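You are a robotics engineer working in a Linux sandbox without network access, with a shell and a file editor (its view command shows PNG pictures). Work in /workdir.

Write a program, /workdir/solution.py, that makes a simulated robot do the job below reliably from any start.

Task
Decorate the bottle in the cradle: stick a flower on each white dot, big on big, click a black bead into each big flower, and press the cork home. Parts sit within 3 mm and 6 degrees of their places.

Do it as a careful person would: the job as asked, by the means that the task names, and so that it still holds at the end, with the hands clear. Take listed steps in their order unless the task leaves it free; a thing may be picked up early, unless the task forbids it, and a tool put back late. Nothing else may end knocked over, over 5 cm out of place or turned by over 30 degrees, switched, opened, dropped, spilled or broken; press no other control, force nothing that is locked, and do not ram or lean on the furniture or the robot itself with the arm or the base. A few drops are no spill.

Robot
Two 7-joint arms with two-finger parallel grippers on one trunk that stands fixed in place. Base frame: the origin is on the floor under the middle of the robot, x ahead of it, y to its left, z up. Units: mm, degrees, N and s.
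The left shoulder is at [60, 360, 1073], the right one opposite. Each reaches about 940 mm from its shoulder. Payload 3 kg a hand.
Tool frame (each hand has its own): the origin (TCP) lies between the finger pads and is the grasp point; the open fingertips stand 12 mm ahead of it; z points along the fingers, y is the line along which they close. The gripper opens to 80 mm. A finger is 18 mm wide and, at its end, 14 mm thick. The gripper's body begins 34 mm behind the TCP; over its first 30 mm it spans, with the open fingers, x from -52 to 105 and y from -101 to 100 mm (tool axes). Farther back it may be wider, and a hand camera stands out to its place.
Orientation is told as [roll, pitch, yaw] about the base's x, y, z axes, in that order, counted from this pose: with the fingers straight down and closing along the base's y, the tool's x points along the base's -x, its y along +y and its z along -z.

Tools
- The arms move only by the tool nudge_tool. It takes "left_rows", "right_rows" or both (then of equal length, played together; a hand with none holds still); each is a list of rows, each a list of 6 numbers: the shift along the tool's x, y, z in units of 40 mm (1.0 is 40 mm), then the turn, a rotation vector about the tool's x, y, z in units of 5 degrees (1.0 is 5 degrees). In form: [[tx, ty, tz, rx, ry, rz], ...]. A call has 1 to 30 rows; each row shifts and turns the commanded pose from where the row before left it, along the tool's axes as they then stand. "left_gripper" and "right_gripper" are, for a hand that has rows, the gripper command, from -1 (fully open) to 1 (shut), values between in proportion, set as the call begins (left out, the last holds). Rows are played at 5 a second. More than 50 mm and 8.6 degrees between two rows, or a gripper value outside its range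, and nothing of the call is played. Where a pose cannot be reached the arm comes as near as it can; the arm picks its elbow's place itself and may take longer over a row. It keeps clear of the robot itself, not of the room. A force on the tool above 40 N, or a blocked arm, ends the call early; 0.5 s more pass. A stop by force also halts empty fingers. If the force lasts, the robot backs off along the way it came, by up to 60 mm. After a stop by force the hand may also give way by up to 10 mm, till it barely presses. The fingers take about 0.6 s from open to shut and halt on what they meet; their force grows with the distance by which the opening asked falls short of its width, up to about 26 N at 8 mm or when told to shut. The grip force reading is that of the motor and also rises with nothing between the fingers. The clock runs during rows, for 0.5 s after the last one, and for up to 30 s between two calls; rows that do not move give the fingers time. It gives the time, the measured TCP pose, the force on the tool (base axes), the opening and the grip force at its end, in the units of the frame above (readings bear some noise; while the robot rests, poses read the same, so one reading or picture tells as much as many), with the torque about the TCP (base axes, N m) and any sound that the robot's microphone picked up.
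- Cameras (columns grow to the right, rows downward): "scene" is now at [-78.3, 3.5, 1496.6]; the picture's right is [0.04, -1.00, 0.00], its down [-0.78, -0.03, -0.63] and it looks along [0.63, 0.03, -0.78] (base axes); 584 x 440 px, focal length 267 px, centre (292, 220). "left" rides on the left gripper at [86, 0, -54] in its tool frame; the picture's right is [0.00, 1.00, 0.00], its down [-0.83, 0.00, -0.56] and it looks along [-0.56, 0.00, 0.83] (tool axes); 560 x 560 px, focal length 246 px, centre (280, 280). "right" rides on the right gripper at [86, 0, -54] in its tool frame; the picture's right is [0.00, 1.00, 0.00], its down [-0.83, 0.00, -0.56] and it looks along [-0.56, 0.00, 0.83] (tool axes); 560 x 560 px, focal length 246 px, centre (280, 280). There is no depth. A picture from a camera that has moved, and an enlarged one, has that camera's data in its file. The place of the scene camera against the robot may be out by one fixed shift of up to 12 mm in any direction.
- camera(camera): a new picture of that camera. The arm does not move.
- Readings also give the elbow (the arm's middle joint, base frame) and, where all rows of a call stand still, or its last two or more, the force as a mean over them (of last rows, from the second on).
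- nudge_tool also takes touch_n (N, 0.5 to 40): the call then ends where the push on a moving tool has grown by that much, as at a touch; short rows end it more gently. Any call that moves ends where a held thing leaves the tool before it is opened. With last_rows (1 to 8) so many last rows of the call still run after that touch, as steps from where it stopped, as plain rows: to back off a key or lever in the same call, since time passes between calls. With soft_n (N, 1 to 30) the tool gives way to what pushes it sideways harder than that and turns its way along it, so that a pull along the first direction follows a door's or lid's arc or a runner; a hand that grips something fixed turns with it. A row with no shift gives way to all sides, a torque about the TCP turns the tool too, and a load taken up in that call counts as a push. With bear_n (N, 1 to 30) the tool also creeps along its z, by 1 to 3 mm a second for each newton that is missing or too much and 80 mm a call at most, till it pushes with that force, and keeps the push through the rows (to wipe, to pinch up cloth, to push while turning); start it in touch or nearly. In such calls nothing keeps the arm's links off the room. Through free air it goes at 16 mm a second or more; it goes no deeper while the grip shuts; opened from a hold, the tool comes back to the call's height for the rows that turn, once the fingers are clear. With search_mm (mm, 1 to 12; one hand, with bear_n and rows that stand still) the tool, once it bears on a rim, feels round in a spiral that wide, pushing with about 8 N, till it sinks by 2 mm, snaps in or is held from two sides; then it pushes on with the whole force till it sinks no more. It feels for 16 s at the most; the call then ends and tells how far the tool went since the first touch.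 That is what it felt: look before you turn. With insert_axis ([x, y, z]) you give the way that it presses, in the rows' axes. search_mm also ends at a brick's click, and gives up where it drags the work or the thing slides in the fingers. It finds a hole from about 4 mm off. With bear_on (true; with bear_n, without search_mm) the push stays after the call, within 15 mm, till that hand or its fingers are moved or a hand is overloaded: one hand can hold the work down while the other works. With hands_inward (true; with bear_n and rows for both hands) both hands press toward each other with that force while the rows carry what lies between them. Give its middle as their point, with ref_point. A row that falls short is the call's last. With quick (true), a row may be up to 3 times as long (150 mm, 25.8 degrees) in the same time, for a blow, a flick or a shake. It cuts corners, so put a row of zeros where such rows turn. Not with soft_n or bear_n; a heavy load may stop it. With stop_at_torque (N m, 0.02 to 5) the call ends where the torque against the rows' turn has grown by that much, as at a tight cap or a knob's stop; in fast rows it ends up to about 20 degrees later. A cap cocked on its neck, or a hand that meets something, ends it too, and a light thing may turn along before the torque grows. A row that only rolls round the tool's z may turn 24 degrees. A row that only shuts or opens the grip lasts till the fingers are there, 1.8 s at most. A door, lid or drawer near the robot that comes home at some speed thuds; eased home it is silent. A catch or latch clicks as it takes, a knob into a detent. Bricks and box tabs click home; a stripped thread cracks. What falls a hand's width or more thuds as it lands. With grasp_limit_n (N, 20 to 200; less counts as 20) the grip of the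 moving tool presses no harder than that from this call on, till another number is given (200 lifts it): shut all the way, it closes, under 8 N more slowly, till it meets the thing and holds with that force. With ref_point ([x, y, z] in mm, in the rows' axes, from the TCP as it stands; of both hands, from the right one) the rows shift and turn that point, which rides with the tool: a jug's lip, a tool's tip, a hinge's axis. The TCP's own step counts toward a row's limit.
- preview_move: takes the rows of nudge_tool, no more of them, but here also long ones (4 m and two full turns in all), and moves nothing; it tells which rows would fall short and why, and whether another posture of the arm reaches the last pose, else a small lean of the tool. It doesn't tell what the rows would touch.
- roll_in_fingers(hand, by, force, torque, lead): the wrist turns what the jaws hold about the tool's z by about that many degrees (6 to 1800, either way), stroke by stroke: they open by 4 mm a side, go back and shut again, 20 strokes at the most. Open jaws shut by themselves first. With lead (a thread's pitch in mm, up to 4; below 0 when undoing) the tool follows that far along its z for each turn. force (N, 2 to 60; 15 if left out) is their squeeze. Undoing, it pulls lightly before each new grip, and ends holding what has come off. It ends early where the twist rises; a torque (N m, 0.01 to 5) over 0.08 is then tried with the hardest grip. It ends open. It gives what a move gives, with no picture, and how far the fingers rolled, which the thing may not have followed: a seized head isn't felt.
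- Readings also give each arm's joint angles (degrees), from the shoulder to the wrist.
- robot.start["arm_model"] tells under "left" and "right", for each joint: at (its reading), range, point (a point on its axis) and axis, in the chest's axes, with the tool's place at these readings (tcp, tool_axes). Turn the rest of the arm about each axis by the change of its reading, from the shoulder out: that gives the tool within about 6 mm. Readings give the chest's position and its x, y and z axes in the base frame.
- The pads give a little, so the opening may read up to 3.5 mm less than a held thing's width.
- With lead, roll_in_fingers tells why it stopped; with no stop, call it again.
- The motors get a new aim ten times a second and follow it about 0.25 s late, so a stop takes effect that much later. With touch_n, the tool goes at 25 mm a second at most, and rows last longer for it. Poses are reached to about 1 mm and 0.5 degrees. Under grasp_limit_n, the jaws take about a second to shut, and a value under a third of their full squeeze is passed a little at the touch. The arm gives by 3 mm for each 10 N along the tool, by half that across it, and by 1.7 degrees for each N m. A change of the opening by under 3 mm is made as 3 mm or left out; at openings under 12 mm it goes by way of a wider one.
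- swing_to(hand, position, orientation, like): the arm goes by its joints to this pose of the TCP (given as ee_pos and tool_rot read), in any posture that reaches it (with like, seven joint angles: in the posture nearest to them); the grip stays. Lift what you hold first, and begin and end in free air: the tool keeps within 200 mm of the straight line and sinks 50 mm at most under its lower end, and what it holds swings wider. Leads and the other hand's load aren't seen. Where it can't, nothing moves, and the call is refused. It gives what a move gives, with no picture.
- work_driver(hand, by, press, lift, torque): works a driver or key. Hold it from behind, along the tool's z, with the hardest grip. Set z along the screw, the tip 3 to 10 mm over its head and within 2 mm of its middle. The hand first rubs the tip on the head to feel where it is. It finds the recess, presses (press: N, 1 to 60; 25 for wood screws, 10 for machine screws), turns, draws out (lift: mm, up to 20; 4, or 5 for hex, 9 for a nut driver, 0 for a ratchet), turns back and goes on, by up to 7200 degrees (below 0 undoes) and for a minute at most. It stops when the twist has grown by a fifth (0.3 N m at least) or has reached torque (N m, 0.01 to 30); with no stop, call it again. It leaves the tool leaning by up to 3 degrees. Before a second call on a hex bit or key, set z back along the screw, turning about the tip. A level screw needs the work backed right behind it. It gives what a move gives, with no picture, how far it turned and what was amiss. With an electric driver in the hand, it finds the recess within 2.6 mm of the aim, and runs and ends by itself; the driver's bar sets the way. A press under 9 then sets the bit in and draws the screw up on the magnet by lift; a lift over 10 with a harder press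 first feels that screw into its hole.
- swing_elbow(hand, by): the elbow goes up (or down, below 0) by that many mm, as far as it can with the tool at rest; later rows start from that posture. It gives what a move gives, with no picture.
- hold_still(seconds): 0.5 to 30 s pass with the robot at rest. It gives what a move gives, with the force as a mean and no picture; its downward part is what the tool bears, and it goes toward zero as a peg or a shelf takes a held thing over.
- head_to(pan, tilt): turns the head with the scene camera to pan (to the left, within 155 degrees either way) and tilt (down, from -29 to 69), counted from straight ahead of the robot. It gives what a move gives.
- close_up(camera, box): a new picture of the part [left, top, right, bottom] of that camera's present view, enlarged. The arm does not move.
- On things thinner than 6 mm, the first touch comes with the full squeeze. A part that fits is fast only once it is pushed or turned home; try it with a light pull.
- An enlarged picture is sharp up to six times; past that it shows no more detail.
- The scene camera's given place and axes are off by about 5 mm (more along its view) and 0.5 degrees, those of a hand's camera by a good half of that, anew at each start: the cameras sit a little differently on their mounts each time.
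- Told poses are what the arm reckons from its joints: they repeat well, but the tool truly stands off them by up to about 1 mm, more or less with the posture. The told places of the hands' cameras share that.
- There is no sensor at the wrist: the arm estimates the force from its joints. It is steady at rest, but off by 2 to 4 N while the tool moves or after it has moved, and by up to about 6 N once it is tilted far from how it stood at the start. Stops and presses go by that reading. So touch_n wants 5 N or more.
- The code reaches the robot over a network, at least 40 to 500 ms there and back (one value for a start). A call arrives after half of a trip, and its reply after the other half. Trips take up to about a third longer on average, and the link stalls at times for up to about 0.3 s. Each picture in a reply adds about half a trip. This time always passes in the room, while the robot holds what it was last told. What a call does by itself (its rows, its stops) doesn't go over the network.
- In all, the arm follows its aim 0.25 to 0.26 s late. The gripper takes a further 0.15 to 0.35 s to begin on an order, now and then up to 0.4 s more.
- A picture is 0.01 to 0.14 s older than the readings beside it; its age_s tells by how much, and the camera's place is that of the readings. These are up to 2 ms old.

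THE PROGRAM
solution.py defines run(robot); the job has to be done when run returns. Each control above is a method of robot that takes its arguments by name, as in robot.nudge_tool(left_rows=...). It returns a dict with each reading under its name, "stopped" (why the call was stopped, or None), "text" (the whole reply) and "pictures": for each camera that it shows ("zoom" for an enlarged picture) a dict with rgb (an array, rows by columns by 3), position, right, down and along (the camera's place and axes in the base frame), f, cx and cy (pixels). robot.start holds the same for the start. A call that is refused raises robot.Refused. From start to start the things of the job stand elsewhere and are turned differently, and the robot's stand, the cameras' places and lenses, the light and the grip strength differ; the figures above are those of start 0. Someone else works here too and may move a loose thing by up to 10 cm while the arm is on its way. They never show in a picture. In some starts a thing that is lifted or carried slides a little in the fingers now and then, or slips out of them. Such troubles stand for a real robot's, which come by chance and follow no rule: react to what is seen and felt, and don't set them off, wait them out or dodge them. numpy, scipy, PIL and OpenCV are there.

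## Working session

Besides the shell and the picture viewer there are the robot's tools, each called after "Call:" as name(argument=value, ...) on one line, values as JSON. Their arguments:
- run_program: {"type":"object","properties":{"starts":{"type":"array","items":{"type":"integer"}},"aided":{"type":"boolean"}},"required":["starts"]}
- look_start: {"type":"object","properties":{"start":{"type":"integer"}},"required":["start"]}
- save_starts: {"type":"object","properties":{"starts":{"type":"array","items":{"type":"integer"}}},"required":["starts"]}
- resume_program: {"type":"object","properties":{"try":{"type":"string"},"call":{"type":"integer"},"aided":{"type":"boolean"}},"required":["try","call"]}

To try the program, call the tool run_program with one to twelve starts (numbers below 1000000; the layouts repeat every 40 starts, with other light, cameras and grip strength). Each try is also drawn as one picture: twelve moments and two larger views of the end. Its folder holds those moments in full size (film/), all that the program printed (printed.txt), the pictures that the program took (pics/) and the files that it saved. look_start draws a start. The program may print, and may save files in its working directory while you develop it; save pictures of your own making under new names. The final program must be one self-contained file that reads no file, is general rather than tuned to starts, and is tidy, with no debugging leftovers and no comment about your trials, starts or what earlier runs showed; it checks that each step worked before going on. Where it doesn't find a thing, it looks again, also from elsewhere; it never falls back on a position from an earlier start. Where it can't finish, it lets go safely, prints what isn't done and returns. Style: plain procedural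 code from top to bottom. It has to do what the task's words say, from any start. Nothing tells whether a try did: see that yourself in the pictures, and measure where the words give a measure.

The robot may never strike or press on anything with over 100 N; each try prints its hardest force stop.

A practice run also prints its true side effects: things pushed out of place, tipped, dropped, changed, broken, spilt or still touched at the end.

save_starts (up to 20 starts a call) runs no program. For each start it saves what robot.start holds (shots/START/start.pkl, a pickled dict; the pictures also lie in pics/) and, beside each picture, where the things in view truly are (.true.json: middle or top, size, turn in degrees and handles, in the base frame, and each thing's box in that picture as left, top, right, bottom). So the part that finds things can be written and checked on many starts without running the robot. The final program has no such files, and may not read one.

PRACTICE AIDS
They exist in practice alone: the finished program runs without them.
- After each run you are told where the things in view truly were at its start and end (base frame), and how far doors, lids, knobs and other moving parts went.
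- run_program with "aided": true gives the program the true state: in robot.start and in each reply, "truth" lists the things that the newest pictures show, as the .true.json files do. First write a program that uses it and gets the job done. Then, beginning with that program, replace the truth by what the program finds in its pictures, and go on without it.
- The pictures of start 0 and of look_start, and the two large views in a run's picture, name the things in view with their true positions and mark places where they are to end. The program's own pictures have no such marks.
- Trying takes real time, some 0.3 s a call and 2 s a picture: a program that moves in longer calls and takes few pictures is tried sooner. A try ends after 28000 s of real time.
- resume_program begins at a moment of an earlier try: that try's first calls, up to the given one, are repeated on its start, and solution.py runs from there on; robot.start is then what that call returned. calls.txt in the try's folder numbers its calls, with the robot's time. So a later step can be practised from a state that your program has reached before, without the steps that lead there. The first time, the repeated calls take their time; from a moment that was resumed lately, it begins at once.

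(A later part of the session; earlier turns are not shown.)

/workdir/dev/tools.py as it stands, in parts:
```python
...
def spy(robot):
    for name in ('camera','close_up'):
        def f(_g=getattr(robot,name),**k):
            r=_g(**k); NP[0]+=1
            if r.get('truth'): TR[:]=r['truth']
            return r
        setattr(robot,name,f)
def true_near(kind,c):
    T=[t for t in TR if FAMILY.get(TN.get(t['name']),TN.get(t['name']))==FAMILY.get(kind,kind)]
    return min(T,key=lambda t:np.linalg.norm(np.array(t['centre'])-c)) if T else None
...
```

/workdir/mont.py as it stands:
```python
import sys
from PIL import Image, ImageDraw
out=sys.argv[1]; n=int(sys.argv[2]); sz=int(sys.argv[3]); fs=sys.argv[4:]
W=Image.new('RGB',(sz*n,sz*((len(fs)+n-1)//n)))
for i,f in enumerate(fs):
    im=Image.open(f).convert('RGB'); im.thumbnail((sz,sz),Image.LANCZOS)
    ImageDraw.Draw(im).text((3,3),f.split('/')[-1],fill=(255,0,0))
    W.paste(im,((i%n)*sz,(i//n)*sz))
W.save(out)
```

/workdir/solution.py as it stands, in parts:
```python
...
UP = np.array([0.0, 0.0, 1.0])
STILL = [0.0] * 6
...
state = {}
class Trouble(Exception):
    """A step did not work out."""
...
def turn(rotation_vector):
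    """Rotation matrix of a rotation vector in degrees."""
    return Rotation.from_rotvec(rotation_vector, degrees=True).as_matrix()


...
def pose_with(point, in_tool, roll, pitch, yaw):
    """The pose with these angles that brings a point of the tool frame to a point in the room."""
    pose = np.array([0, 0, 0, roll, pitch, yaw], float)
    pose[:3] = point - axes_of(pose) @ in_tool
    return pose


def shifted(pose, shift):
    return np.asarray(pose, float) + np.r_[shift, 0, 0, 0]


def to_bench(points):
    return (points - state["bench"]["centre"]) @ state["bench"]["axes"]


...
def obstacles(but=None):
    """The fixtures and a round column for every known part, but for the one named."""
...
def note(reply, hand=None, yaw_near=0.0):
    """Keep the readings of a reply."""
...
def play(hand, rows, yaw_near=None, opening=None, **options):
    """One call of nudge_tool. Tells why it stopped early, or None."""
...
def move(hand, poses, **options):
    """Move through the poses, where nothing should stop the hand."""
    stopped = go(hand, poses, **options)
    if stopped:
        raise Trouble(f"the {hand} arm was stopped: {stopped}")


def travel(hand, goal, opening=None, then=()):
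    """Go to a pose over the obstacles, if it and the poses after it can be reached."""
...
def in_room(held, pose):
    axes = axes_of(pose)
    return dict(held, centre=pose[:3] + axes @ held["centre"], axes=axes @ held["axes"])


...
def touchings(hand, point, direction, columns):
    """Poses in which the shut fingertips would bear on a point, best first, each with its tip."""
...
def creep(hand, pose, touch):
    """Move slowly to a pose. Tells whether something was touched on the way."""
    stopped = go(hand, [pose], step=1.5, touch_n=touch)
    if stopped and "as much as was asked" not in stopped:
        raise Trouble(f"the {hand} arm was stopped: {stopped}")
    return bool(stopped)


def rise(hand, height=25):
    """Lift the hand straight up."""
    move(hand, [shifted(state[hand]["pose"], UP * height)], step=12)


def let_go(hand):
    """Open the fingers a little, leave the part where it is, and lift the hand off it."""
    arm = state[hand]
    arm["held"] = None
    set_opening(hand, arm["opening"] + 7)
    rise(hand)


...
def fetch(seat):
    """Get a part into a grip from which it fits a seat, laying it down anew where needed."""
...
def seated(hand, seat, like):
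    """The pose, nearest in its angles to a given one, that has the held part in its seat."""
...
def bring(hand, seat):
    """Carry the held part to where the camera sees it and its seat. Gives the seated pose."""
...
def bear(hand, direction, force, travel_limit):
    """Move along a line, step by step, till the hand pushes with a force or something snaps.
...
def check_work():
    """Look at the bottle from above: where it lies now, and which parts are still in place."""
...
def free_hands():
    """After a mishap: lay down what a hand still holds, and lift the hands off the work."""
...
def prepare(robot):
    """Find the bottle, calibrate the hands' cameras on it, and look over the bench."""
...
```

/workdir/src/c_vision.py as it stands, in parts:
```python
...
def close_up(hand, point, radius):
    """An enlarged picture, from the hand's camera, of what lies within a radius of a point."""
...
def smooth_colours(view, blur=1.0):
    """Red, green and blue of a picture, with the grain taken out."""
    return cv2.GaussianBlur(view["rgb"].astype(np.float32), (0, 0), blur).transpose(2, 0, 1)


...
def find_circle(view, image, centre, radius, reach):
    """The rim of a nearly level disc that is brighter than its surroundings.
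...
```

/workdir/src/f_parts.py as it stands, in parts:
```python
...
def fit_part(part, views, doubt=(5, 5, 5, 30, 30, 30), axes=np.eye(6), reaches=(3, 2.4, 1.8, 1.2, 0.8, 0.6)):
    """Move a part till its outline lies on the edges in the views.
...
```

```bash
cd /workdir; cat > dev/exlib.py <<'EOF'
OUT=[]
def say(s):
    OUT.append(s); open('out.txt','a').write(s+'\n')
def rel(hand,seat):
    view=close_up(hand,seat['part']['centre'],40)
    f=true_near('small',seat['part']['centre']); b=true_near('bottle',seat['centre'])
    p=fit_part(seat['part'],[view],(3,3,0.1,1,1,20))
    if p['match']>0.4: seat['part']=p
    r=((np.array(f['centre'])-b['centre'])@turn(UP*(b['yaw']-90)))[:2]
    return r,(f['yaw']-b['yaw'])%360,f['tilt'],((seat['part']['centre']-seat['dot'])@state['bench']['axes'])[:2]
def put(seat,du=0,dv=0,grip_force=0,touch=6):
    hand=fetch(seat); arm=state[hand]
    pose=bring(hand,seat)
    view = close_up(hand, seat["centre"], 20)
    dot=seat['dot']=find_circle(view, smooth_colours(view)[0], seat["centre"], seat["radius"], 5)[0]
    dot=dot+state['bench']['axes'][:,1]*dv*np.sign(to_bench(dot)[1])+state['bench']['axes'][:,0]*du
    pose=seated(hand,dict(seat,centre=dot),pose)
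    move(hand,[shifted(pose,UP*20),shifted(pose,UP*9)],step=8)
    move(hand,[shifted(pose,UP*4)],step=3)
    arm['idle force']=arm['force']
    if touch: creep(hand,shifted(pose,-4*UP),touch)
    else: move(hand,[shifted(pose,UP*1)],step=1)
    if grip_force:
        bear(hand,-UP,grip_force,10); note(state['robot'].hold_still(seconds=3)); bear(hand,-UP,5,10)
    f=in_room(arm['held'],arm['pose'])
    let_go(hand)
    seat['part']=dict(f,centre=np.r_[f['centre'][:2],dot[2]+4.5])
    return hand
def press_twist(hand,seat,F,s,twist=20,light=6):
    arm=state[hand]; top=seat['part']['centre']+UP*4.5
    cands=[p for p,tip in touchings(hand,top,-UP,obstacles(seat['part'])) if abs(tip[0])<1]
    for pose in cands:
        if travel(hand,shifted(pose,14*UP),0,[pose]): break
    else: raise Trouble('no press pose')
    move(hand,[shifted(pose,4*UP)],step=3); arm['idle force']=arm['force']
    creep(hand,shifted(pose,-6*UP),5)
    felt=arm['force']-arm['idle force']
    if F:
        bear(hand,-UP,F,25)
        note(state['robot'].hold_still(seconds=s)); felt=arm['force']-arm['idle force']
    if twist:
        bear(hand,-UP,light,25)
        play(hand,[[0,0,0,0,0,twist/20]]*4+[STILL]*2)
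    move(hand,[shifted(arm['pose'],14*UP)],step=4)
    return felt
def shove(hand,seat,d,far):
    arm=state[hand]; c=seat['part']['centre'].copy(); c[2]=seat['centre'][2]
    yaw=np.degrees(np.arctan2(d[1],d[0]))
    yaw+=180*round((arm['pose'][5]-yaw)/180)
    R=12.5+(13 if seat['kind']=='big' else 8.3)
    pose=pose_with(c-d*R+UP*2.5,np.array([0,0,12.]),0,0,yaw)
    if not travel(hand,shifted(pose,UP*25),0,[pose]): return np.nan
    move(hand,[pose],step=6); f0=arm['force']
    move(hand,[shifted(pose,d*(3.5+far))],step=1.5)
    f=-(arm['force']-f0)@d
    move(hand,[pose],step=4); rise(hand,25)
    return f
def fmt(a): return '(%s)'%','.join('%.1f'%x for x in a)
def which():
    return int(np.argmin(np.abs(np.array([560,666,630,700])-state['bench']['centre'][0])))
def quiet():
    import builtins
    globals()['print']=lambda *a,**k: builtins.print(*a,**k,file=open('log.txt','a'))
EOF
cat > dev/ex15.py <<'EOF'
STEPS=[(0,0),(11,3),(16,3),(22,3),(30,3),(37,3),(20,28),(0,0)]
def run(robot):
    quiet(); spy(robot); prepare(robot); w=which()
    seats=state['seats'][:6]
    for seat in seats:
        b=to_bench(seat['centre']); edge=abs(b[1])>15
        dv=[-0.5,-2,-1,-4][w] if edge else 0
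        du=0 if edge or w!=3 else (5 if seat['kind']=='small' else 14)
        for attempt in range(3):
            try:
                hand=put(seat,du,dv); break
            except Trouble as e:
                say('put failed %s'%e); seat['part']=None; free_hands(); check_work()
        else: continue
        try:
            r,y,t,o=rel(hand,seat)
            say('%s %s %s du%d dv%.1f true%s off%s'%(seat['kind'],fmt(b[:2]),hand,du,dv,fmt(r),fmt(o)))
            held=0; sign=1
            for F,s in STEPS:
                felt=press_twist(hand,seat,F,s,20*sign); sign=-sign
                r,y2,t,o=rel(hand,seat); dy=(y2-y+180)%360-180; y=y2
                say('   F%d s%d felt%s dyaw %d tilt %d off%s'%(F,s,fmt(felt),dy,t,fmt(o)))
                held=held+1 if abs(dy)<3 else 0
                if held==2: break
            u=state['bench']['axes'][:,0]
            d=-u if (abs(b[0]-79)<5 or abs(b[0]-32)<5) else u
            if abs(b[0]-67)<5: d=-u
            f=shove(hand,seat,d,3)
            r,y2,t,o=rel(hand,seat)
            say('   shove f%.0f off%s true%s'%(f,fmt(o),fmt(r)))
        except Trouble as e:
            say('trouble %s'%e)
        free_hands(); check_work()
EOF
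cat > mk.sh <<'EOF'
#!/bin/bash
cd /workdir; L=dev/exlib.py; [ "$1" = full ] && L=""; cat src/[a-j]_*.py dev/tools.py $L dev/$1.py > solution.py; python3 -m pyflakes solution.py 2>/dev/null; python3 -m py_compile solution.py
EOF
./mk.sh ex15; cat src/c_vision.py src/d_shapes.py src/f_parts.py
```

```text
# ---------------------------------------------------------------- pictures

def as_view(picture, camera):
    """A picture with the place and axes of its camera, corrected by the calibration."""
    axes = np.array([picture["right"], picture["down"], picture["along"]]).T
    view = {"rgb": picture["rgb"], "f": picture["f"], "mid": np.r_[picture["cx"], picture["cy"]],
            "eye": np.array(picture["position"]), "axes": axes, "camera": camera}
    if camera in HANDS:
        view.update(pose=state[camera]["pose"], opening=state[camera]["opening"])
        view = remounted(view, state[camera]["mount"])
    return view


def remounted(view, mount):
    """The view after a shift and a turn of its camera on the mount, and a shift in the room."""
    eye = view["eye"] + view["axes"] @ mount[:3] + mount[6:]
    return dict(view, eye=eye, axes=view["axes"] @ turn(mount[3:6]))


def pixels_of(view, points):
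    seen = (points - view["eye"]) @ view["axes"]
    return view["mid"] + view["f"] * seen[..., :2] / seen[..., 2:]


def rays_of(view, pixels):
    flat = (np.asarray(pixels, float) - view["mid"]) / view["f"]
    return np.concatenate([flat, np.ones_like(flat[..., :1])], -1) @ view["axes"].T


def on_level(view, pixels, height):
    """Where the pixels lie on a level plane."""
    rays = rays_of(view, pixels)
    return view["eye"] + rays * (height - view["eye"][2]) / rays[..., 2:]


def scale_at(view, point):
    """Pixels for each mm at a point."""
    return view["f"] / ((point - view["eye"]) @ view["axes"][:, 2])


def picture(camera):
    return as_view(state["robot"].camera(camera=camera)["pictures"][camera], camera)


def enlarged(camera, middle, half, size=(560, 560)):
    """An enlarged picture of a square about a pixel."""
    half = int(np.clip(half, size[0] / 12 + 1, min(size) / 2))
    left, top = np.clip(np.round(middle).astype(int) - half, 0, np.array(size) - 2 * half).tolist()
    reply = state["robot"].close_up(camera=camera, box=[left, top, left + 2 * half, top + 2 * half])
    return as_view(reply["pictures"]["zoom"], camera)


def close_up(hand, point, radius):
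    """An enlarged picture, from the hand's camera, of what lies within a radius of a point."""
    arm = state[hand]
    tool = axes_of(arm["pose"])
    axes = np.c_[[0, 1, 0], np.cross(CAMERA_SIGHT, [0, 1, 0]), CAMERA_SIGHT]
    lens = state["robot"].start["pictures"][hand]
    view = remounted({"eye": arm["pose"][:3] + tool @ CAMERA_PLACE, "axes": tool @ axes,
                      "f": lens["f"], "mid": np.r_[lens["cx"], lens["cy"]]}, arm["mount"])
    return enlarged(hand, pixels_of(view, point), 1.1 * radius * scale_at(view, point))


def face(hand, point, distance, sights=(-UP,), aside=0):
    """Bring the hand's camera to face a point, looking so many degrees aside of the sights."""
    aim = CAMERA_PLACE + CAMERA_SIGHT * distance
    poses = np.array([pose_with(point, aim, 0, pitch, yaw)
                      for pitch in range(-30, 46, 15) for yaw in range(-240, 241, 20)])
    poses = poses[clearance(poses, 80, obstacles()) > 20]
    if not len(poses):
        return False
    apart = np.min([angle_between(axes_of(poses) @ CAMERA_SIGHT, sight) for sight in sights], 0)
    hidden = screened(point + revolved([(9, 3)], 6), carried(poses, CAMERA_PLACE[None])).mean(1)
    cost = strain(hand, poses) + effort(hand, poses) + np.abs(apart - aside) / 12 + 3 * hidden
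    make_room_for(hand)
    return any(travel(hand, poses[k], 80) for k in cheapest(cost, 15))


def smooth_colours(view, blur=1.0):
    """Red, green and blue of a picture, with the grain taken out."""
    return cv2.GaussianBlur(view["rgb"].astype(np.float32), (0, 0), blur).transpose(2, 0, 1)


def blobs(mask, least):
    """The connected patches of a mask, largest first, each as an array of pixels."""
    count, labels, stats, _ = cv2.connectedComponentsWithStats(mask.astype(np.uint8))
    order = [k for k in 1 + np.argsort(-stats[1:, 4]) if stats[k, 4] >= least]
    return [np.argwhere(labels == k)[:, ::-1] + 0.5 for k in order[:60]]


def filled(view, pixels, grow=0):
    """A mask of the hull round these pixels, grown by so many pixels."""
    mask = np.zeros(view["rgb"].shape[:2], np.uint8)
    hull = cv2.convexHull(np.clip(pixels, -5000, 5000).astype(np.int32))
    cv2.fillConvexPoly(mask, hull, 1)
    if grow >= 1:
        cv2.polylines(mask, [hull], True, 1, int(2 * grow))
    return mask > 0


def sample(image, pixels):
    grid = (pixels - 0.5).astype(np.float32)
    return cv2.remap(image, grid[..., 0], grid[..., 1], cv2.INTER_LINEAR,
                     borderMode=cv2.BORDER_REPLICATE)


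def find_circle(view, image, centre, radius, reach):
    """The rim of a nearly level disc that is brighter than its surroundings.

    Gives its centre, its radius and the share of the rim that was seen.
    """
    angles = np.linspace(0, 2 * np.pi, 60, endpoint=False)
    spokes = np.c_[np.cos(angles), np.sin(angles)]
    oval = np.c_[np.cos(2 * angles), np.sin(2 * angles)]
    for reach in (reach, reach / 2, reach / 4):
        radii = np.linspace(radius - reach, radius + reach, 61)
        flat = spokes[:, None] * radii[:, None]
        shades = sample(image, pixels_of(view, centre + flat @ np.eye(2, 3)))
        drops = cv2.GaussianBlur(-np.gradient(shades, axis=1), (0, 1), 2)
        rim = flat[np.arange(len(flat)), drops.argmax(1)]
        fit = least_squares(lambda x: np.linalg.norm(rim - x[:2], axis=1) - x[2] - oval @ x[3:],
                            [0, 0, radius, 0, 0], loss="cauchy", f_scale=reach / 10)
        centre, radius = centre + np.r_[fit.x[:2], 0], fit.x[2]
    limit = 0.1 + 0.6 / scale_at(view, centre)
    return centre, radius, np.mean((np.abs(fit.fun) < limit) & (drops.max(1) > 0))


# ---------------------------------------------------------------- shapes

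def revolved(profile, count=24):
    """Points round the z axis for a profile of (radius, z)."""
    angles = np.linspace(0, 2 * np.pi, count, endpoint=False)
    return np.array([[r * np.cos(a), r * np.sin(a), z] for r, z in profile for a in angles])


def flower_shape(spread, length, width):
    """Five oval petals with rounded tops, the first one along x."""
    profile = [(0.92, -4.5), (1, -2), (0.99, 2.1), (0.86, 3.6), (0.55, 4.5)]
    petal = revolved(profile) * [length, width, 1] + [spread, 0, 0]
    petal = np.vstack([petal, revolved([(2, -4.5), (2, 4.5)], 10)])
    return [petal @ turn(UP * 72 * k).T for k in range(5)]


def bottle_shape():
    """The flat bottle on its side, in the bench frame."""
    rings = [(-52, 22, 18), (-48, 34, 20), (-38, 46.5, 22), (-24, 51.5, 22), (94, 47.5, 22),
             (100, 45, 20), (102.5, 40, 16)]
    angles = np.linspace(0, 2 * np.pi, 40, endpoint=False)
    across, high = [np.sign(w) * np.abs(w) ** 0.5 for w in (np.cos(angles), np.sin(angles))]
    body = [np.c_[np.full(len(angles), u), across * v, high * z] for u, v, z in rings]
    neck = revolved([(13.5, -102), (15, -100), (17.5, -86)])[:, [2, 0, 1]]
    return [np.vstack(body), neck]


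# A shape is a list of convex pieces. A part has its origin in the middle of the band where it
# is gripped, and goes in along its -z.
HEADS = {"bead": [(5.35, -3.9), (5.8, -3.3), (5.8, 3.5), (3.4, 6)],
         "cork": [(14.5, -9.5), (15.9, -8.5), (15.9, 7.5), (13.8, 9.5)]}
SHAPES = {
    "big": flower_shape(8.7, 5.25, 5.45),
    "small": flower_shape(5.35, 3.65, 3.55),
    "bead": [revolved(HEADS["bead"]), revolved([(1.5, -9.9), (2.25, -8.6), (2.25, -3)])],
    "cork": [revolved(HEADS["cork"]), revolved([(8.5, -25.5), (10.5, -23), (10.5, -9)])],
    "bottle": bottle_shape()}
COMPASS = np.array([[np.cos(a), np.sin(a)] for a in np.arange(48) * np.pi / 24])


def points_of(part):
    return np.vstack(SHAPES[part["kind"]]) @ part["axes"].T + part["centre"]


def tilt_of(part):
    return angle_between(part["axes"][:, 2], UP)


def outline_of(view, pixels):
    """How far a patch of pixels reaches in each direction of the picture."""
    hull = cv2.convexHull(pixels.astype(np.float32))[:, 0]
    ends = hull[(hull @ COMPASS.T).argmax(0)]
    inside = ((ends > 2) & (ends < np.array(view["rgb"].shape[1::-1]) - 2)).all(1)
    return {"view": view, "reach": (ends * COMPASS).sum(1) + 0.3, "use": inside}


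def fit_shape(part, outlines, shift=(50, 50, 50), twist=(0.01, 0.01, 90), soft=1):
    """Move a part till it fills its outlines.

    `shift` and `twist` tell how far it may be off along and about each axis of the room.
    The result has a "misfit" in mm.
    """
    def moved(x):
        return dict(part, centre=part["centre"] + x[:3], axes=turn(x[3:]) @ part["axes"])

    def misses(x):
        points = points_of(moved(x))
        return np.concatenate([
            line["use"] * ((pixels_of(line["view"], points) @ COMPASS.T).max(0) - line["reach"])
            / scale_at(line["view"], part["centre"]) for line in outlines])

    def residuals(x):
        errors = misses(x)
        return np.r_[errors / (1 + (errors / soft) ** 2) ** 0.25, x / np.r_[shift, twist]]

    x = least_squares(residuals, np.full(6, 0.01), x_scale=[1, 1, 1, 5, 5, 5], max_nfev=30).x
    return dict(moved(x), misfit=np.abs(misses(x)).mean())


# ---------------------------------------------------------------- seeing the parts

def true_colours(view):
    """Red, green and blue of a hand camera's picture, without the camera's colour cast."""
    white = state[view["camera"]]["white"].astype(np.float32)
    return smooth_colours(view, 1.2) / white[:, None, None] + 2


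def shade_of(view, family):
    """A picture in which parts of a family are darker than what lies round them."""
    if family not in view:
        red, green, blue = true_colours(view)
        if family == "rims":
            shade = 0.25 * np.sqrt(np.dstack([red, green, blue]))
        elif family == "flower":
            shade = 3 * np.clip(blue / green + np.abs(red / green - 1.12) / 2, 0.3, 1)
        elif family == "bead":
            shade = 0.35 * np.sqrt(np.abs(red - blue) + np.abs(red - green) + 0.5 * green)
        else:
            shade = (5 * np.clip(green / red, 0.72, 0.86) + 0.8 * np.log(green)
                     + 2 * np.clip(blue / red - 1.3, 0, 1))
        view[family] = shade
    return view[family]


def hidden_by_hand(view):
    """A mask of the fingers and the gripper's body in a hand camera's picture."""
    if "hidden" not in view:
        inner = view["opening"] / 2
        boxes = [block([-30, 33], [-100, 100], [-60, -33], 0)]
        for side in (-1, 1):
            boxes.append(block([-9.5, 9.5], side * (inner + np.array([0, 15])), [-8, 12.5], 0))
            boxes.append(block([-12, 12], side * (inner + np.array([0, 30])), [-34, -8], 0))
        corners = [view["pose"][:3] + box[:, :3] @ axes_of(view["pose"]).T for box in boxes]
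        view["hidden"] = np.any([filled(view, pixels_of(view, box), 3) for box in corners], 0)
    return view["hidden"]


def silhouette(part, view):
    """Points of a part that lie on its outline in a view, and the outward normals there."""
    points, normals = [], []
    covered = hidden_by_hand(view).astype(np.uint8)
    for piece in SHAPES[part["kind"]][:1 if part.get("sunk") else None]:
        piece = piece @ part["axes"].T + part["centre"]
        flat = pixels_of(view, piece)
        hull = cv2.convexHull(flat.astype(np.float32), returnPoints=False)[:, 0]
        cv2.fillConvexPoly(covered, np.round(8 * flat[hull] - 4).astype(np.int32), 1, shift=3)
        loop = np.r_[hull, hull[0]]
        run = np.r_[0, np.linalg.norm(np.diff(flat[loop], axis=0), axis=1).cumsum()]
        marks = np.arange(0, run[-1], 0.6 * scale_at(view, part["centre"]))
        points.append(np.transpose([np.interp(marks, run, piece[loop, k]) for k in range(3)]))
        rim = pixels_of(view, points[-1])
        normals.append(unit(np.roll(rim, -1, 0) - np.roll(rim, 1, 0))[:, ::-1] * [1, -1])
    points, normals = np.vstack(points), np.vstack(normals)
    covered[[0, -1]] = covered[:, [0, -1]] = 1
    beside = (pixels_of(view, points) + 3 * normals).astype(int).clip(0, len(covered) - 1)
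    free = (covered[beside[:, 1], beside[:, 0]] == 0) & ~screened(points, view["eye"])
    return points[free], normals[free]


def rims(part, view):
    """Points on the round edges of a bead's or cork's head that face a view, and normals there."""
    profile = np.array(HEADS[part["kind"]])
    sides = np.diff(np.vstack([profile[0] * [0, 1], profile, profile[-1] * [0, 1]]), axis=0)
    faces = revolved(unit(sides[:, ::-1] * [1, -1]), 60).reshape(-1, 60, 3) @ part["axes"].T
    points = revolved(profile, 60).reshape(-1, 60, 3) @ part["axes"].T + part["centre"]
    sights = unit(view["eye"] - points)
    facing = np.maximum((faces[:-1] * sights).sum(2), (faces[1:] * sights).sum(2)) > 0.05
    flat = pixels_of(view, points)
    normals = unit(np.roll(flat, -1, 1) - np.roll(flat, 1, 1))[..., ::-1] * [1, -1]
    at = flat.astype(int).clip(0, len(view["rgb"]) - 1)
    free = facing & ~hidden_by_hand(view)[at[..., 1], at[..., 0]]
    return points[free], normals[free]


def edges_near(part, view, reach):
    """For each point of the outline: how far outside it the picture's edge lies, and how clear
    that edge is; and how the point moves outward with each shift and turn of the part."""
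    by_rims = part.get("gripped") and part["kind"] in HEADS
    points, normals = rims(part, view) if by_rims else silhouette(part, view)
    if len(points) < 3:
        return np.zeros(0), np.zeros(0), np.zeros((0, 6))
    offsets = np.arange(-reach - 0.3, reach + 0.31, 0.1)
    across = normals[:, None] * offsets[:, None] * scale_at(view, part["centre"])
    shades = sample(shade_of(view, "rims" if by_rims else FAMILY[part["kind"]]),
                    pixels_of(view, points)[:, None] + across)
    shades = cv2.GaussianBlur(shades, (0, 1), 1.5)
    rises = shades[:, 6:] - shades[:, :-6]
    if by_rims:
        rises = np.linalg.norm(rises, axis=2)
    elif part["kind"] == "bead":
        rises = np.maximum(rises, -0.5 * rises)
    best = (rises * (1 - 0.5 * (offsets[3:-3] / reach) ** 2)).argmax(1)
    clear = np.clip(rises[np.arange(len(best)), best] / 0.3, 0, 1)
    sights = (points - view["eye"]) @ view["axes"]
    slant = -(normals * sights[:, :2]).sum(1) / sights[:, 2]
    outward = np.c_[normals, slant] @ view["axes"].T
    levers = np.radians(np.cross(points - part["centre"], outward))
    return offsets[3:-3][best], clear, np.c_[outward, levers]


def fit_part(part, views, doubt=(5, 5, 5, 30, 30, 30), axes=np.eye(6), reaches=(3, 2.4, 1.8, 1.2, 0.8, 0.6)):
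    """Move a part till its outline lies on the edges in the views.

    `doubt` tells how far it may be off along and about the given axes. The result has a
    "match", the share of its outline that is borne out by an edge, and tells if it is "shown".
    """
    basis = axes * doubt
    moved = np.zeros(6)
    for reach in reaches:
        found = [edges_near(part, view, reach) for view in views]
        misses, clear, slopes = [np.concatenate(column) for column in zip(*found)]
        slopes, change = slopes @ basis, np.zeros(6)
        for _ in range(3):
            weights = 3 * clear / (1 + (3 * (misses - slopes @ change) / reach) ** 2) / reach
            change = np.linalg.solve((slopes.T * weights) @ slopes + np.eye(6),
                                     (slopes.T * weights) @ misses - moved)
        moved += change
        step = basis @ change
        part = dict(part, centre=part["centre"] + step[:3], axes=turn(step[3:]) @ part["axes"])
    agreement = clear * np.exp(-((misses - slopes @ change) / 0.25) ** 2)
    return dict(part, match=agreement.sum() / max(len(agreement), 20), shown=len(agreement) > 25)
```

Call:
run_program(starts=[0,3,4,24], aided=true)

```text
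start 0: the program ran to its end; ended at 1030 s after 598 calls; force stops 0; side effects: none; picture: runs/027_start0/film.png
truly, at the start (base frame, mm): big resin flower middle [434.0, 65.0, 773.0], turned -110.0 degrees; big resin flower middle [834.0, -210.0, 764.0], turned -100.0 degrees; big resin flower middle [586.0, -82.0, 773.0], turned 13.0 degrees; small resin flower middle [520.0, 219.0, 773.0], turned -60.0 degrees; small resin flower middle [628.0, -184.0, 773.0], turned 162.0 degrees; small resin flower middle [747.0, -103.0, 775.0], turned 62.0 degrees; centre bead middle [475.0, 232.0, 775.0], turned -119.0 degrees; centre bead middle [486.0, -60.0, 775.0], turned 107.0 degrees; bottle cork middle [408.0, 234.0, 785.0], turned -134.0 degrees; fan vanes middle [715.0, 474.0, 959.0], turned to 0.0 degrees (shut 0.0, open 180.0); stem-painted bottle middle [560.0, 76.0, 791.0], turned 45.0 degrees; test card middle [537.0, 340.0, 760.0], turned -40.0 degrees; flower project board middle [559.0, 36.0, 776.0], turned -45.0 degrees; banding wheel plate middle [785.0, 304.0, 809.0], turned to -0.0 degrees (shut 0.0, open 180.0); money plant middle [860.0, 74.0, 842.0], turned -45.0 degrees; banding wheel middle [785.0, 304.0, 777.0], turned -45.0 degrees
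truly, at the end (base frame, mm): big resin flower middle [576.0, 96.0, 817.0], turned -129.0 degrees; big resin flower middle [537.0, 72.0, 817.0], turned -106.0 degrees; big resin flower middle [578.0, 52.0, 817.0], turned 32.0 degrees; small resin flower middle [609.0, 65.0, 817.0], turned -79.0 degrees; small resin flower middle [620.0, 29.0, 817.0], turned -179.0 degrees; small resin flower middle [589.0, 15.0, 817.0], turned 99.0 degrees; centre bead middle [322.0, 73.0, 766.0], turned 138.0 degrees; centre bead middle [476.0, 232.0, 775.0], turned -119.0 degrees; centre bead middle [487.0, -60.0, 775.0], turned 114.0 degrees; bottle cork middle [410.0, 234.0, 785.0], turned -135.0 degrees; stem-painted bottle middle [560.0, 80.0, 791.0], turned 44.0 degrees; flower project board middle [560.0, 35.0, 776.0], turned -45.0 degrees; money plant middle [860.0, 74.0, 842.0], turned -45.0 degrees; plant jar middle [841.0, 74.0, 804.0], turned -45.0 degrees; test card middle [537.0, 340.0, 760.0], turned -40.0 degrees; banding wheel plate middle [785.0, 304.0, 809.0], turned to -0.0 degrees (shut 0.0, open 180.0)
truly, parts that move: fan vanes turns from 0 (shut) to 180 (open) degrees: 0 at the start, 0 to 0 on the way, 0 at the end; banding wheel plate turns from 0 (shut) to 180 (open) degrees: -0 at the start, -0 to -0 on the way, -0 at the end; ink pad lid turns from 0 (shut) to 150 (open) degrees: -0 at the start, -0 to -0 on the way, -0 at the end; fan speed dial turns from 0 (shut) to 120 (open) degrees: 0 at the start, 0 to 0 on the way, 0 at the end

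start 3: the program ran to its end; ended at 740 s after 534 calls; force stops 0; side effects: none; picture: runs/027_start3/film.png
truly, at the start (base frame, mm): big resin flower middle [627.0, -200.0, 773.0], turned 169.0 degrees; big resin flower middle [763.0, -122.0, 773.0], turned 127.0 degrees; big resin flower middle [800.0, -155.0, 775.0], turned -22.0 degrees; small resin flower middle [590.0, -178.0, 764.0], turned 106.0 degrees; small resin flower middle [604.0, -138.0, 773.0], turned -61.0 degrees; small resin flower middle [718.0, -252.0, 773.0], turned 176.0 degrees; centre bead middle [600.0, 116.0, 775.0], turned -83.0 degrees; centre bead middle [472.0, 85.0, 775.0], turned -130.0 degrees; centre bead middle [460.0, 141.0, 775.0], turned 122.0 degrees; bottle cork middle [515.0, 128.0, 785.0], turned -134.0 degrees; flower project board middle [665.0, -70.0, 776.0], turned -45.0 degrees; test card middle [643.0, 234.0, 760.0], turned -40.0 degrees; stem-painted bottle middle [666.0, -30.0, 791.0], turned 45.0 degrees; fan vanes middle [821.0, 368.0, 959.0], turned to 0.0 degrees (shut 0.0, open 180.0)
truly, at the end (base frame, mm): big resin flower middle [642.0, -32.0, 818.0], turned 167.0 degrees; big resin flower middle [683.0, -56.0, 817.0], turned 142.0 degrees; big resin flower middle [681.0, -13.0, 817.0], turned 20.0 degrees; small resin flower middle [698.0, -92.0, 817.0], turned 136.0 degrees; small resin flower middle [720.0, -47.0, 817.0], turned -63.0 degrees; small resin flower middle [729.0, -77.0, 817.0], turned -172.0 degrees; centre bead middle [605.0, 114.0, 775.0], turned -28.0 degrees; centre bead middle [473.0, 82.0, 775.0], turned -101.0 degrees; centre bead middle [458.0, 141.0, 775.0], turned -172.0 degrees; bottle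 cork middle [517.0, 128.0, 785.0], turned -134.0 degrees; stem-painted bottle middle [666.0, -28.0, 791.0], turned 46.0 degrees; flower project board middle [667.0, -70.0, 776.0], turned -45.0 degrees; test card middle [643.0, 234.0, 760.0], turned -40.0 degrees; money plant middle [967.0, -32.0, 842.0], turned -45.0 degrees; plant jar middle [947.0, -32.0, 804.0], turned -45.0 degrees; rubber stamp middle [502.0, 573.0, 856.0], turned -35.0 degrees
truly, parts that move: fan vanes turns from 0 (shut) to 180 (open) degrees: 0 at the start, 0 to 0 on the way, 0 at the end; ink pad lid turns from 0 (shut) to 150 (open) degrees: -0 at the start, -0 to -0 on the way, -0 at the end; banding wheel plate turns from 0 (shut) to 180 (open) degrees: -0 at the start, -0 to -0 on the way, -0 at the end

start 4: the program ran to its end; ended at 715 s after 494 calls; force stops 0; side effects: none; picture: runs/027_start4/film.png
truly, at the start (base frame, mm): big resin flower middle [718.0, -107.0, 774.0], turned -85.0 degrees; big resin flower middle [900.0, -261.0, 764.0], turned -56.0 degrees; big resin flower middle [702.0, -224.0, 774.0], turned 49.0 degrees; small resin flower middle [583.0, -81.0, 773.0], turned -54.0 degrees; small resin flower middle [805.0, -63.0, 773.0], turned -108.0 degrees; small resin flower middle [617.0, -225.0, 764.0], turned 79.0 degrees; centre bead middle [509.0, 214.0, 775.0], turned 24.0 degrees; centre bead middle [652.0, -256.0, 766.0], turned 79.0 degrees; bottle cork middle [479.0, 163.0, 785.0], turned -135.0 degrees; stem-painted bottle middle [631.0, 5.0, 791.0], turned 45.0 degrees; test card middle [608.0, 269.0, 760.0], turned -40.0 degrees; flower project board middle [629.0, -35.0, 776.0], turned -45.0 degrees; fan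 vanes middle [786.0, 403.0, 959.0], turned to 0.0 degrees (shut 0.0, open 180.0); banding wheel plate middle [856.0, 233.0, 809.0], turned to -0.0 degrees (shut 0.0, open 180.0); money plant middle [931.0, 3.0, 842.0], turned -45.0 degrees; banding wheel middle [856.0, 233.0, 777.0], turned -45.0 degrees
truly, at the end (base frame, mm): big resin flower middle [646.0, -20.0, 818.0], turned -82.0 degrees; big resin flower middle [609.0, 2.0, 817.0], turned -77.0 degrees; big resin flower middle [648.0, 21.0, 817.0], turned 66.0 degrees; small resin flower middle [683.0, -10.0, 817.0], turned -87.0 degrees; small resin flower middle [659.0, -58.0, 817.0], turned -84.0 degrees; small resin flower middle [688.0, -43.0, 817.0], turned -135.0 degrees; centre bead middle [514.0, 213.0, 775.0], turned -12.0 degrees; centre bead middle [652.0, -256.0, 766.0], turned 79.0 degrees; bottle cork middle [480.0, 164.0, 785.0], turned -135.0 degrees; stem-painted bottle middle [631.0, 7.0, 791.0], turned 43.0 degrees; flower project board middle [630.0, -35.0, 776.0], turned -45.0 degrees; money plant middle [931.0, 3.0, 842.0], turned -45.0 degrees; plant jar middle [911.0, 3.0, 804.0], turned -45.0 degrees; test card middle [608.0, 269.0, 760.0], turned -40.0 degrees; banding wheel plate middle [856.0, 233.0, 809.0], turned to -0.0 degrees (shut 0.0, open 180.0); banding wheel middle [856.0, 233.0, 777.0], turned -45.0 degrees
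truly, parts that move: fan vanes turns from 0 (shut) to 180 (open) degrees: 0 at the start, 0 to 0 on the way, 0 at the end; banding wheel plate turns from 0 (shut) to 180 (open) degrees: -0 at the start, -0 to -0 on the way, -0 at the end; ink pad lid turns from 0 (shut) to 150 (open) degrees: -0 at the start, -0 to -0 on the way, -0 at the end; fan speed dial turns from 0 (shut) to 120 (open) degrees: 0 at the start, 0 to 0 on the way, 0 at the end

start 24: the program ran to its end; ended at 981 s after 600 calls; force stops 0; side effects: none; picture: runs/027_start24/film.png
truly, at the start (base frame, mm): big resin flower middle [633.0, -155.0, 764.0], turned -21.0 degrees; big resin flower middle [583.0, 41.0, 774.0], turned -173.0 degrees; big resin flower middle [759.0, -91.0, 773.0], turned 60.0 degrees; small resin flower middle [587.0, 136.0, 773.0], turned -96.0 degrees; small resin flower middle [695.0, 75.0, 773.0], turned -150.0 degrees; small resin flower middle [712.0, -203.0, 764.0], turned 95.0 degrees; centre bead middle [562.0, 222.0, 775.0], turned -149.0 degrees; centre bead middle [710.0, 387.0, 775.0], turned -125.0 degrees; centre bead middle [543.0, 230.0, 768.0], turned 129.0 degrees; bottle cork middle [704.0, 426.0, 785.0], turned -180.0 degrees; stem-painted bottle middle [700.0, 207.0, 791.0], turned 0.0 degrees; flower project board middle [670.0, 180.0, 776.0], turned -90.0 degrees; test card middle [870.0, 410.0, 760.0], turned -85.0 degrees
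truly, at the end (base frame, mm): big resin flower middle [688.0, 218.0, 817.0], turned -26.0 degrees; big resin flower middle [699.0, 161.0, 817.0], turned 176.0 degrees; big resin flower middle [722.0, 207.0, 817.0], turned 40.0 degrees; small resin flower middle [685.0, 139.0, 817.0], turned -37.0 degrees; small resin flower middle [728.0, 157.0, 817.0], turned 154.0 degrees; small resin flower middle [715.0, 123.0, 817.0], turned 114.0 degrees; centre bead middle [566.0, 221.0, 775.0], turned 82.0 degrees; centre bead middle [714.0, 386.0, 775.0], turned -79.0 degrees; centre bead middle [543.0, 230.0, 768.0], turned 129.0 degrees; bottle cork middle [709.0, 425.0, 785.0], turned -180.0 degrees; stem-painted bottle middle [706.0, 207.0, 791.0], turned 1.0 degrees; flower project board middle [674.0, 179.0, 776.0], turned -90.0 degrees; money plant middle [911.0, -6.0, 842.0], turned -90.0 degrees; plant jar middle [897.0, 7.0, 804.0], turned -90.0 degrees; test card middle [870.0, 410.0, 760.0], turned -85.0 degrees; banding wheel plate middle [1020.0, 210.0, 809.0], turned to -0.0 degrees (shut 0.0, open 180.0)
truly, parts that move: banding wheel plate turns from 0 (shut) to 180 (open) degrees: -0 at the start, -0 to -0 on the way, -0 at the end; fan vanes turns from 0 (shut) to 180 (open) degrees: 0 at the start, 0 to 0 on the way, 0 at the end
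```

```bash
cd /workdir; for s in 0 3 4 24; do echo == $s; cat runs/027_start$s/out.txt | sed 's/^   //'; done
```

```text
== 0
big (32.1,-8.1) right du0 dv0.0 true(32.5,-8.5) off(1.1,-0.2)
F0 s0 felt(0.1,-0.7,0.2) dyaw -9 tilt 0 off(0.8,-0.5)
F11 s3 felt(-1.1,-0.9,11.2) dyaw 4 tilt 0 off(1.1,1.8)
F16 s3 felt(-2.0,-1.3,14.8) dyaw -6 tilt 0 off(1.3,2.7)
F22 s3 felt(-0.9,0.7,19.9) dyaw 0 tilt 0 off(1.0,3.3)
F30 s3 felt(-5.3,-3.9,29.1) dyaw 0 tilt 0 off(1.3,3.2)
shove f3 off(-0.4,2.4) true(31.8,-6.4)
big (-1.7,24.3) left du0 dv-0.5 true(-0.7,21.9) off(0.3,-0.5)
F0 s0 felt(-1.2,-0.3,0.7) dyaw -10 tilt 0 off(1.0,0.3)
F11 s3 felt(-2.2,1.6,12.0) dyaw 12 tilt 0 off(1.9,-0.2)
F16 s3 felt(-1.5,3.6,14.4) dyaw 0 tilt 0 off(0.7,-0.1)
F22 s3 felt(-2.0,0.8,21.7) dyaw 0 tilt 0 off(1.7,0.4)
shove f10 off(3.2,0.6) true(-0.0,22.6)
big (-13.2,-20.4) right du0 dv-0.5 true(-14.1,-22.6) off(1.0,0.5)
F0 s0 felt(0.1,-1.0,0.4) dyaw -10 tilt 0 off(1.2,1.0)
F11 s3 felt(-2.6,-2.8,9.8) dyaw 0 tilt 0 off(0.2,1.7)
F16 s3 felt(-1.1,-0.9,13.6) dyaw 0 tilt 0 off(0.4,1.4)
shove f0 off(5.1,0.2) true(-11.3,-21.2)
small (47.6,28.4) left du0 dv-0.5 true(46.0,26.2) off(0.2,-2.0)
F0 s0 felt(0.1,0.4,-0.1) dyaw -20 tilt 0 off(1.4,-1.8)
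F11 s3 felt(-1.9,1.6,9.4) dyaw 19 tilt 0 off(1.4,-2.3)
F16 s3 felt(-1.8,1.7,15.9) dyaw -20 tilt 0 off(0.8,-1.9)
F22 s3 felt(-4.4,1.8,21.6) dyaw 20 tilt 0 off(-0.3,-1.6)
F30 s3 felt(-3.4,2.1,29.1) dyaw -20 tilt 0 off(-0.8,-1.2)
F37 s3 felt(-3.3,2.7,36.5) dyaw 20 tilt 0 off(-2.8,-1.8)
F20 s28 felt(-1.3,1.7,20.2) dyaw -20 tilt 0 off(-3.4,-1.8)
F0 s0 felt(-0.2,-0.5,2.3) dyaw 20 tilt 0 off(-3.6,-2.2)
shove f0 off(-1.3,-1.5) true(43.8,25.5)
small (69.2,-24.2) right du0 dv-0.5 true(66.5,-25.5) off(-0.3,1.6)
F0 s0 felt(-0.2,-0.2,-0.4) dyaw -20 tilt 0 off(-0.1,1.3)
F11 s3 felt(-0.4,-0.7,10.8) dyaw 0 tilt 0 off(-0.4,2.5)
F16 s3 felt(-2.8,-1.5,16.4) dyaw 0 tilt 0 off(-0.2,3.2)
shove f0 off(-0.2,3.2) true(66.2,-23.6)
small (79.1,9.4) right du0 dv0.0 true(77.6,8.4) off(-0.9,0.5)
F0 s0 felt(0.7,0.3,0.9) dyaw -5 tilt 0 off(-2.5,1.4)
F11 s3 felt(-1.5,-1.6,10.0) dyaw 0 tilt 0 off(-1.0,0.4)
F16 s3 felt(-2.0,-1.9,15.4) dyaw 0 tilt 0 off(0.2,1.2)
shove f3 off(-1.3,-0.3) true(78.4,7.7)
== 3
big (32.7,-9.1) right du0 dv0.0 true(31.8,-7.8) off(0.2,-0.7)
F0 s0 felt(-2.3,0.8,-1.3) dyaw -15 tilt 0 off(-0.3,0.2)
F11 s3 felt(-2.3,-2.7,9.9) dyaw 11 tilt 0 off(0.5,1.3)
F16 s3 felt(-2.8,-1.2,16.2) dyaw 0 tilt 0 off(0.5,1.0)
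F22 s3 felt(-4.5,-2.5,20.4) dyaw 10 tilt 0 off(0.6,1.6)
F30 s3 felt(-5.1,-2.4,29.0) dyaw 0 tilt 0 off(0.3,1.4)
F37 s3 felt(-1.6,-3.5,34.8) dyaw 0 tilt 0 off(1.0,2.0)
shove f4 off(-1.9,0.8) true(30.5,-7.2)
big (-0.6,23.6) right du0 dv-2.0 true(0.3,20.5) off(0.5,-1.0)
F0 s0 felt(-0.2,0.1,-1.3) dyaw -10 tilt 0 off(0.3,-0.6)
F11 s3 felt(0.0,-1.4,9.1) dyaw 0 tilt 0 off(0.0,-0.1)
F16 s3 felt(-3.4,-2.9,15.1) dyaw 0 tilt 0 off(0.5,0.0)
shove f5 off(3.0,-1.0) true(-0.4,21.2)
big (-13.4,-20.2) right du0 dv-2.0 true(-13.8,-20.0) off(0.2,2.4)
F0 s0 felt(1.4,0.5,0.7) dyaw -9 tilt 0 off(0.6,3.1)
F11 s3 felt(-0.7,-2.0,9.9) dyaw 8 tilt 0 off(1.5,3.5)
F16 s3 felt(-2.2,-0.3,14.5) dyaw 0 tilt 0 off(-0.2,1.9)
F22 s3 felt(-4.8,-3.4,20.8) dyaw 0 tilt 0 off(0.3,2.6)
shove f7 off(1.1,1.3) true(-14.8,-20.5)
small (49.0,27.4) left du0 dv-2.0 true(48.8,24.7) off(1.5,-1.2)
F0 s0 felt(-0.5,0.8,0.5) dyaw 0 tilt 0 off(1.9,-1.5)
F11 s3 felt(-2.6,2.2,8.8) dyaw 0 tilt 0 off(2.0,-1.4)
shove f0 off(6.7,-2.1) true(52.3,24.0)
small (68.8,-25.2) left du0 dv-2.0 true(66.5,-24.0) off(-0.0,3.0)
F0 s0 felt(-0.4,0.6,1.4) dyaw 0 tilt 0 off(0.5,3.2)
F11 s3 felt(-1.6,2.5,10.4) dyaw 8 tilt 0 off(1.0,3.3)
F16 s3 felt(-1.8,2.0,15.2) dyaw 0 tilt 0 off(1.5,3.4)
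F22 s3 felt(-3.6,1.9,20.6) dyaw 0 tilt 0 off(1.0,3.4)
shove fnan off(1.1,3.4) true(67.9,-24.0)
small (81.3,8.1) right du0 dv0.0 true(79.2,8.5) off(-0.1,0.9)
F0 s0 felt(-1.9,0.2,1.0) dyaw 0 tilt 0 off(0.2,1.4)
F11 s3 felt(-0.1,-0.9,9.6) dyaw 0 tilt 0 off(0.0,1.1)
shove f1 off(-4.1,1.1) true(79.4,8.5)
== 4
big (32.1,-8.5) right du0 dv0.0 true(30.4,-7.8) off(-0.0,0.3)
F0 s0 felt(-0.6,-0.3,-0.9) dyaw -2 tilt 0 off(-1.1,1.0)
F11 s3 felt(-3.8,-0.2,9.2) dyaw 0 tilt 0 off(-1.2,1.7)
shove f3 off(-3.8,0.5) true(29.1,-7.3)
big (-1.4,23.2) right du0 dv-1.0 true(1.0,21.2) off(1.6,-0.3)
F0 s0 felt(0.4,-0.6,-2.4) dyaw 0 tilt 0 off(1.8,-0.0)
F11 s3 felt(-1.3,-0.3,9.6) dyaw 0 tilt 0 off(1.5,0.2)
shove f3 off(3.5,-0.1) true(1.0,21.2)
big (-14.1,-20.4) right du0 dv-1.0 true(-13.8,-20.0) off(0.5,1.0)
F0 s0 felt(-0.7,1.0,1.2) dyaw -11 tilt 0 off(0.7,1.6)
F11 s3 felt(-0.8,-2.2,9.9) dyaw 0 tilt 0 off(0.9,1.3)
F16 s3 felt(-0.7,-0.4,16.1) dyaw 0 tilt 0 off(0.6,1.7)
shove f3 off(2.7,2.3) true(-11.0,-20.0)
small (47.9,26.9) left du0 dv-1.0 true(46.9,25.6) off(1.0,-1.1)
F0 s0 felt(-0.3,-0.2,0.4) dyaw -7 tilt 0 off(0.1,-2.0)
F11 s3 felt(-1.6,0.6,10.0) dyaw 0 tilt 0 off(0.5,-2.0)
F16 s3 felt(-4.7,1.2,13.9) dyaw 0 tilt 0 off(-1.4,0.3)
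shove f1 off(1.5,0.1) true(47.6,26.3)
small (66.6,-25.9) right du0 dv-1.0 true(66.9,-24.3) off(-0.4,1.9)
F0 s0 felt(-0.3,0.4,0.0) dyaw 0 tilt 0 off(0.1,2.6)
F11 s3 felt(-1.0,-2.0,9.9) dyaw 0 tilt 0 off(-0.3,3.0)
shove f5 off(-3.3,0.8) true(66.6,-23.9)
small (78.0,6.3) left du0 dv0.0 true(77.5,9.8) off(-0.2,0.5)
F0 s0 felt(-1.1,-0.1,0.6) dyaw 0 tilt 0 off(-0.1,0.5)
F11 s3 felt(-0.7,0.5,9.1) dyaw 0 tilt 0 off(-0.1,-1.1)
shove f-1 off(-3.0,-0.8) true(75.4,7.6)
== 24
big (33.9,-8.0) left du14 dv0.0 true(46.0,-8.0) off(14.8,-0.1)
F0 s0 felt(0.0,-0.5,0.5) dyaw 0 tilt 0 off(15.1,0.1)
F11 s3 felt(-2.7,1.8,9.2) dyaw 11 tilt 0 off(16.4,1.3)
F16 s3 felt(-4.5,2.6,16.6) dyaw -11 tilt 0 off(16.9,1.2)
F22 s3 felt(-4.4,0.1,20.8) dyaw 0 tilt 0 off(16.9,1.5)
F30 s3 felt(-5.0,0.6,27.5) dyaw -10 tilt 0 off(15.7,2.0)
F37 s3 felt(-5.7,1.6,35.0) dyaw 0 tilt 0 off(15.2,2.3)
F20 s28 felt(-4.0,-0.4,17.4) dyaw -10 tilt 0 off(14.4,3.8)
F0 s0 felt(-0.3,-0.4,-0.6) dyaw 10 tilt 0 off(14.7,4.1)
shove f3 off(13.0,2.7) true(46.0,-8.0)
big (-0.8,26.6) left du0 dv-4.0 true(-1.0,19.0) off(0.0,-2.7)
F0 s0 felt(-0.2,0.5,0.4) dyaw -5 tilt 0 off(-0.5,-2.1)
F11 s3 felt(-2.2,0.0,9.8) dyaw 0 tilt 0 off(-0.7,-1.7)
F16 s3 felt(-3.5,1.9,16.5) dyaw -4 tilt 0 off(-1.6,-2.6)
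F22 s3 felt(-5.0,1.9,20.6) dyaw -1 tilt 0 off(-1.8,-2.1)
F30 s3 felt(-5.6,1.4,29.2) dyaw -10 tilt 0 off(-2.5,-2.8)
F37 s3 felt(-5.1,1.5,34.6) dyaw 0 tilt 0 off(-2.7,-1.9)
F20 s28 felt(-4.3,1.5,18.0) dyaw 1 tilt 0 off(-1.4,-1.3)
shove f1 off(3.3,-1.3) true(0.3,19.0)
big (-11.5,-17.3) left du0 dv-4.0 true(-14.3,-16.8) off(0.2,5.2)
F0 s0 felt(-0.2,0.8,0.9) dyaw -2 tilt 0 off(0.0,5.8)
F11 s3 felt(-0.4,1.2,9.4) dyaw 5 tilt 0 off(0.1,5.9)
F16 s3 felt(-2.1,0.1,15.1) dyaw -5 tilt 0 off(0.2,4.6)
F22 s3 felt(-4.0,1.6,20.4) dyaw 0 tilt 0 off(-0.0,4.8)
F30 s3 felt(-6.2,2.5,27.3) dyaw -10 tilt 0 off(-0.0,4.8)
F37 s3 felt(-8.3,3.8,35.1) dyaw 4 tilt 0 off(0.2,4.8)
F20 s28 felt(-3.4,-1.2,18.3) dyaw -3 tilt 0 off(-1.1,6.4)
F0 s0 felt(-0.2,0.4,0.6) dyaw 10 tilt 0 off(-1.1,6.1)
shove f1 off(3.5,5.3) true(-11.3,-16.8)
small (48.1,34.1) left du0 dv-4.0 true(45.4,24.2) off(-0.1,-4.2)
F0 s0 felt(-0.5,-0.1,0.2) dyaw 0 tilt 0 off(-0.8,-4.4)
F11 s3 felt(-2.4,0.1,10.4) dyaw 1 tilt 0 off(-0.1,-5.9)
shove f0 off(5.2,-5.5) true(50.4,22.1)
small (69.4,-18.3) right du0 dv-4.0 true(67.6,-22.2) off(-0.2,4.0)
trouble no press pose
small (82.2,14.8) right du5 dv0.0 true(84.1,7.5) off(3.4,-0.0)
trouble no press pose
```

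```bash
cd /workdir; ls runs/027_start0/pics | sed -n '20,60p' | tr '\n' ' '; cat pk.py; python3 pk.py 027_start0 24 25 26 27 30 31 32 56 57 58
```

```text
025_zoom.png 031_zoom.json 031_zoom.png 035_zoom.json 035_zoom.png 039_zoom.json 039_zoom.png 043_zoom.json 043_zoom.png 045_zoom.json 045_zoom.png 051_zoom.json 051_zoom.png 056_zoom.json 056_zoom.png 062_zoom.json 062_zoom.png 066_zoom.json 066_zoom.png 071_zoom.json 071_zoom.png 075_zoom.json 075_zoom.png 079_zoom.json 079_zoom.png 089_zoom.json 089_zoom.png 090_zoom.json 090_zoom.png 097_zoom.json 097_zoom.png 107_zoom.json 107_zoom.png 121_zoom.json 121_zoom.png 139_zoom.json 139_zoom.png 157_zoom.json 157_zoom.png 178_zoom.json 178_zoom.png import sys,glob,subprocess
# pk.py run n1 n2 ... -> montage of the program's nth pictures
run=sys.argv[1]; fs=sorted(glob.glob(f'runs/{run}/pics/*.png'),key=lambda f:int(f.split('/')[-1].split('_')[0]))
fs=[f for f in fs if not f.split('/')[-1].startswith('000')]
ns=[int(a) for a in sys.argv[2:]]
subprocess.run(['python3','mont.py','/tmp/m.png',str(min(len(ns),4)),'380']+[fs[n-1] for n in ns])
```

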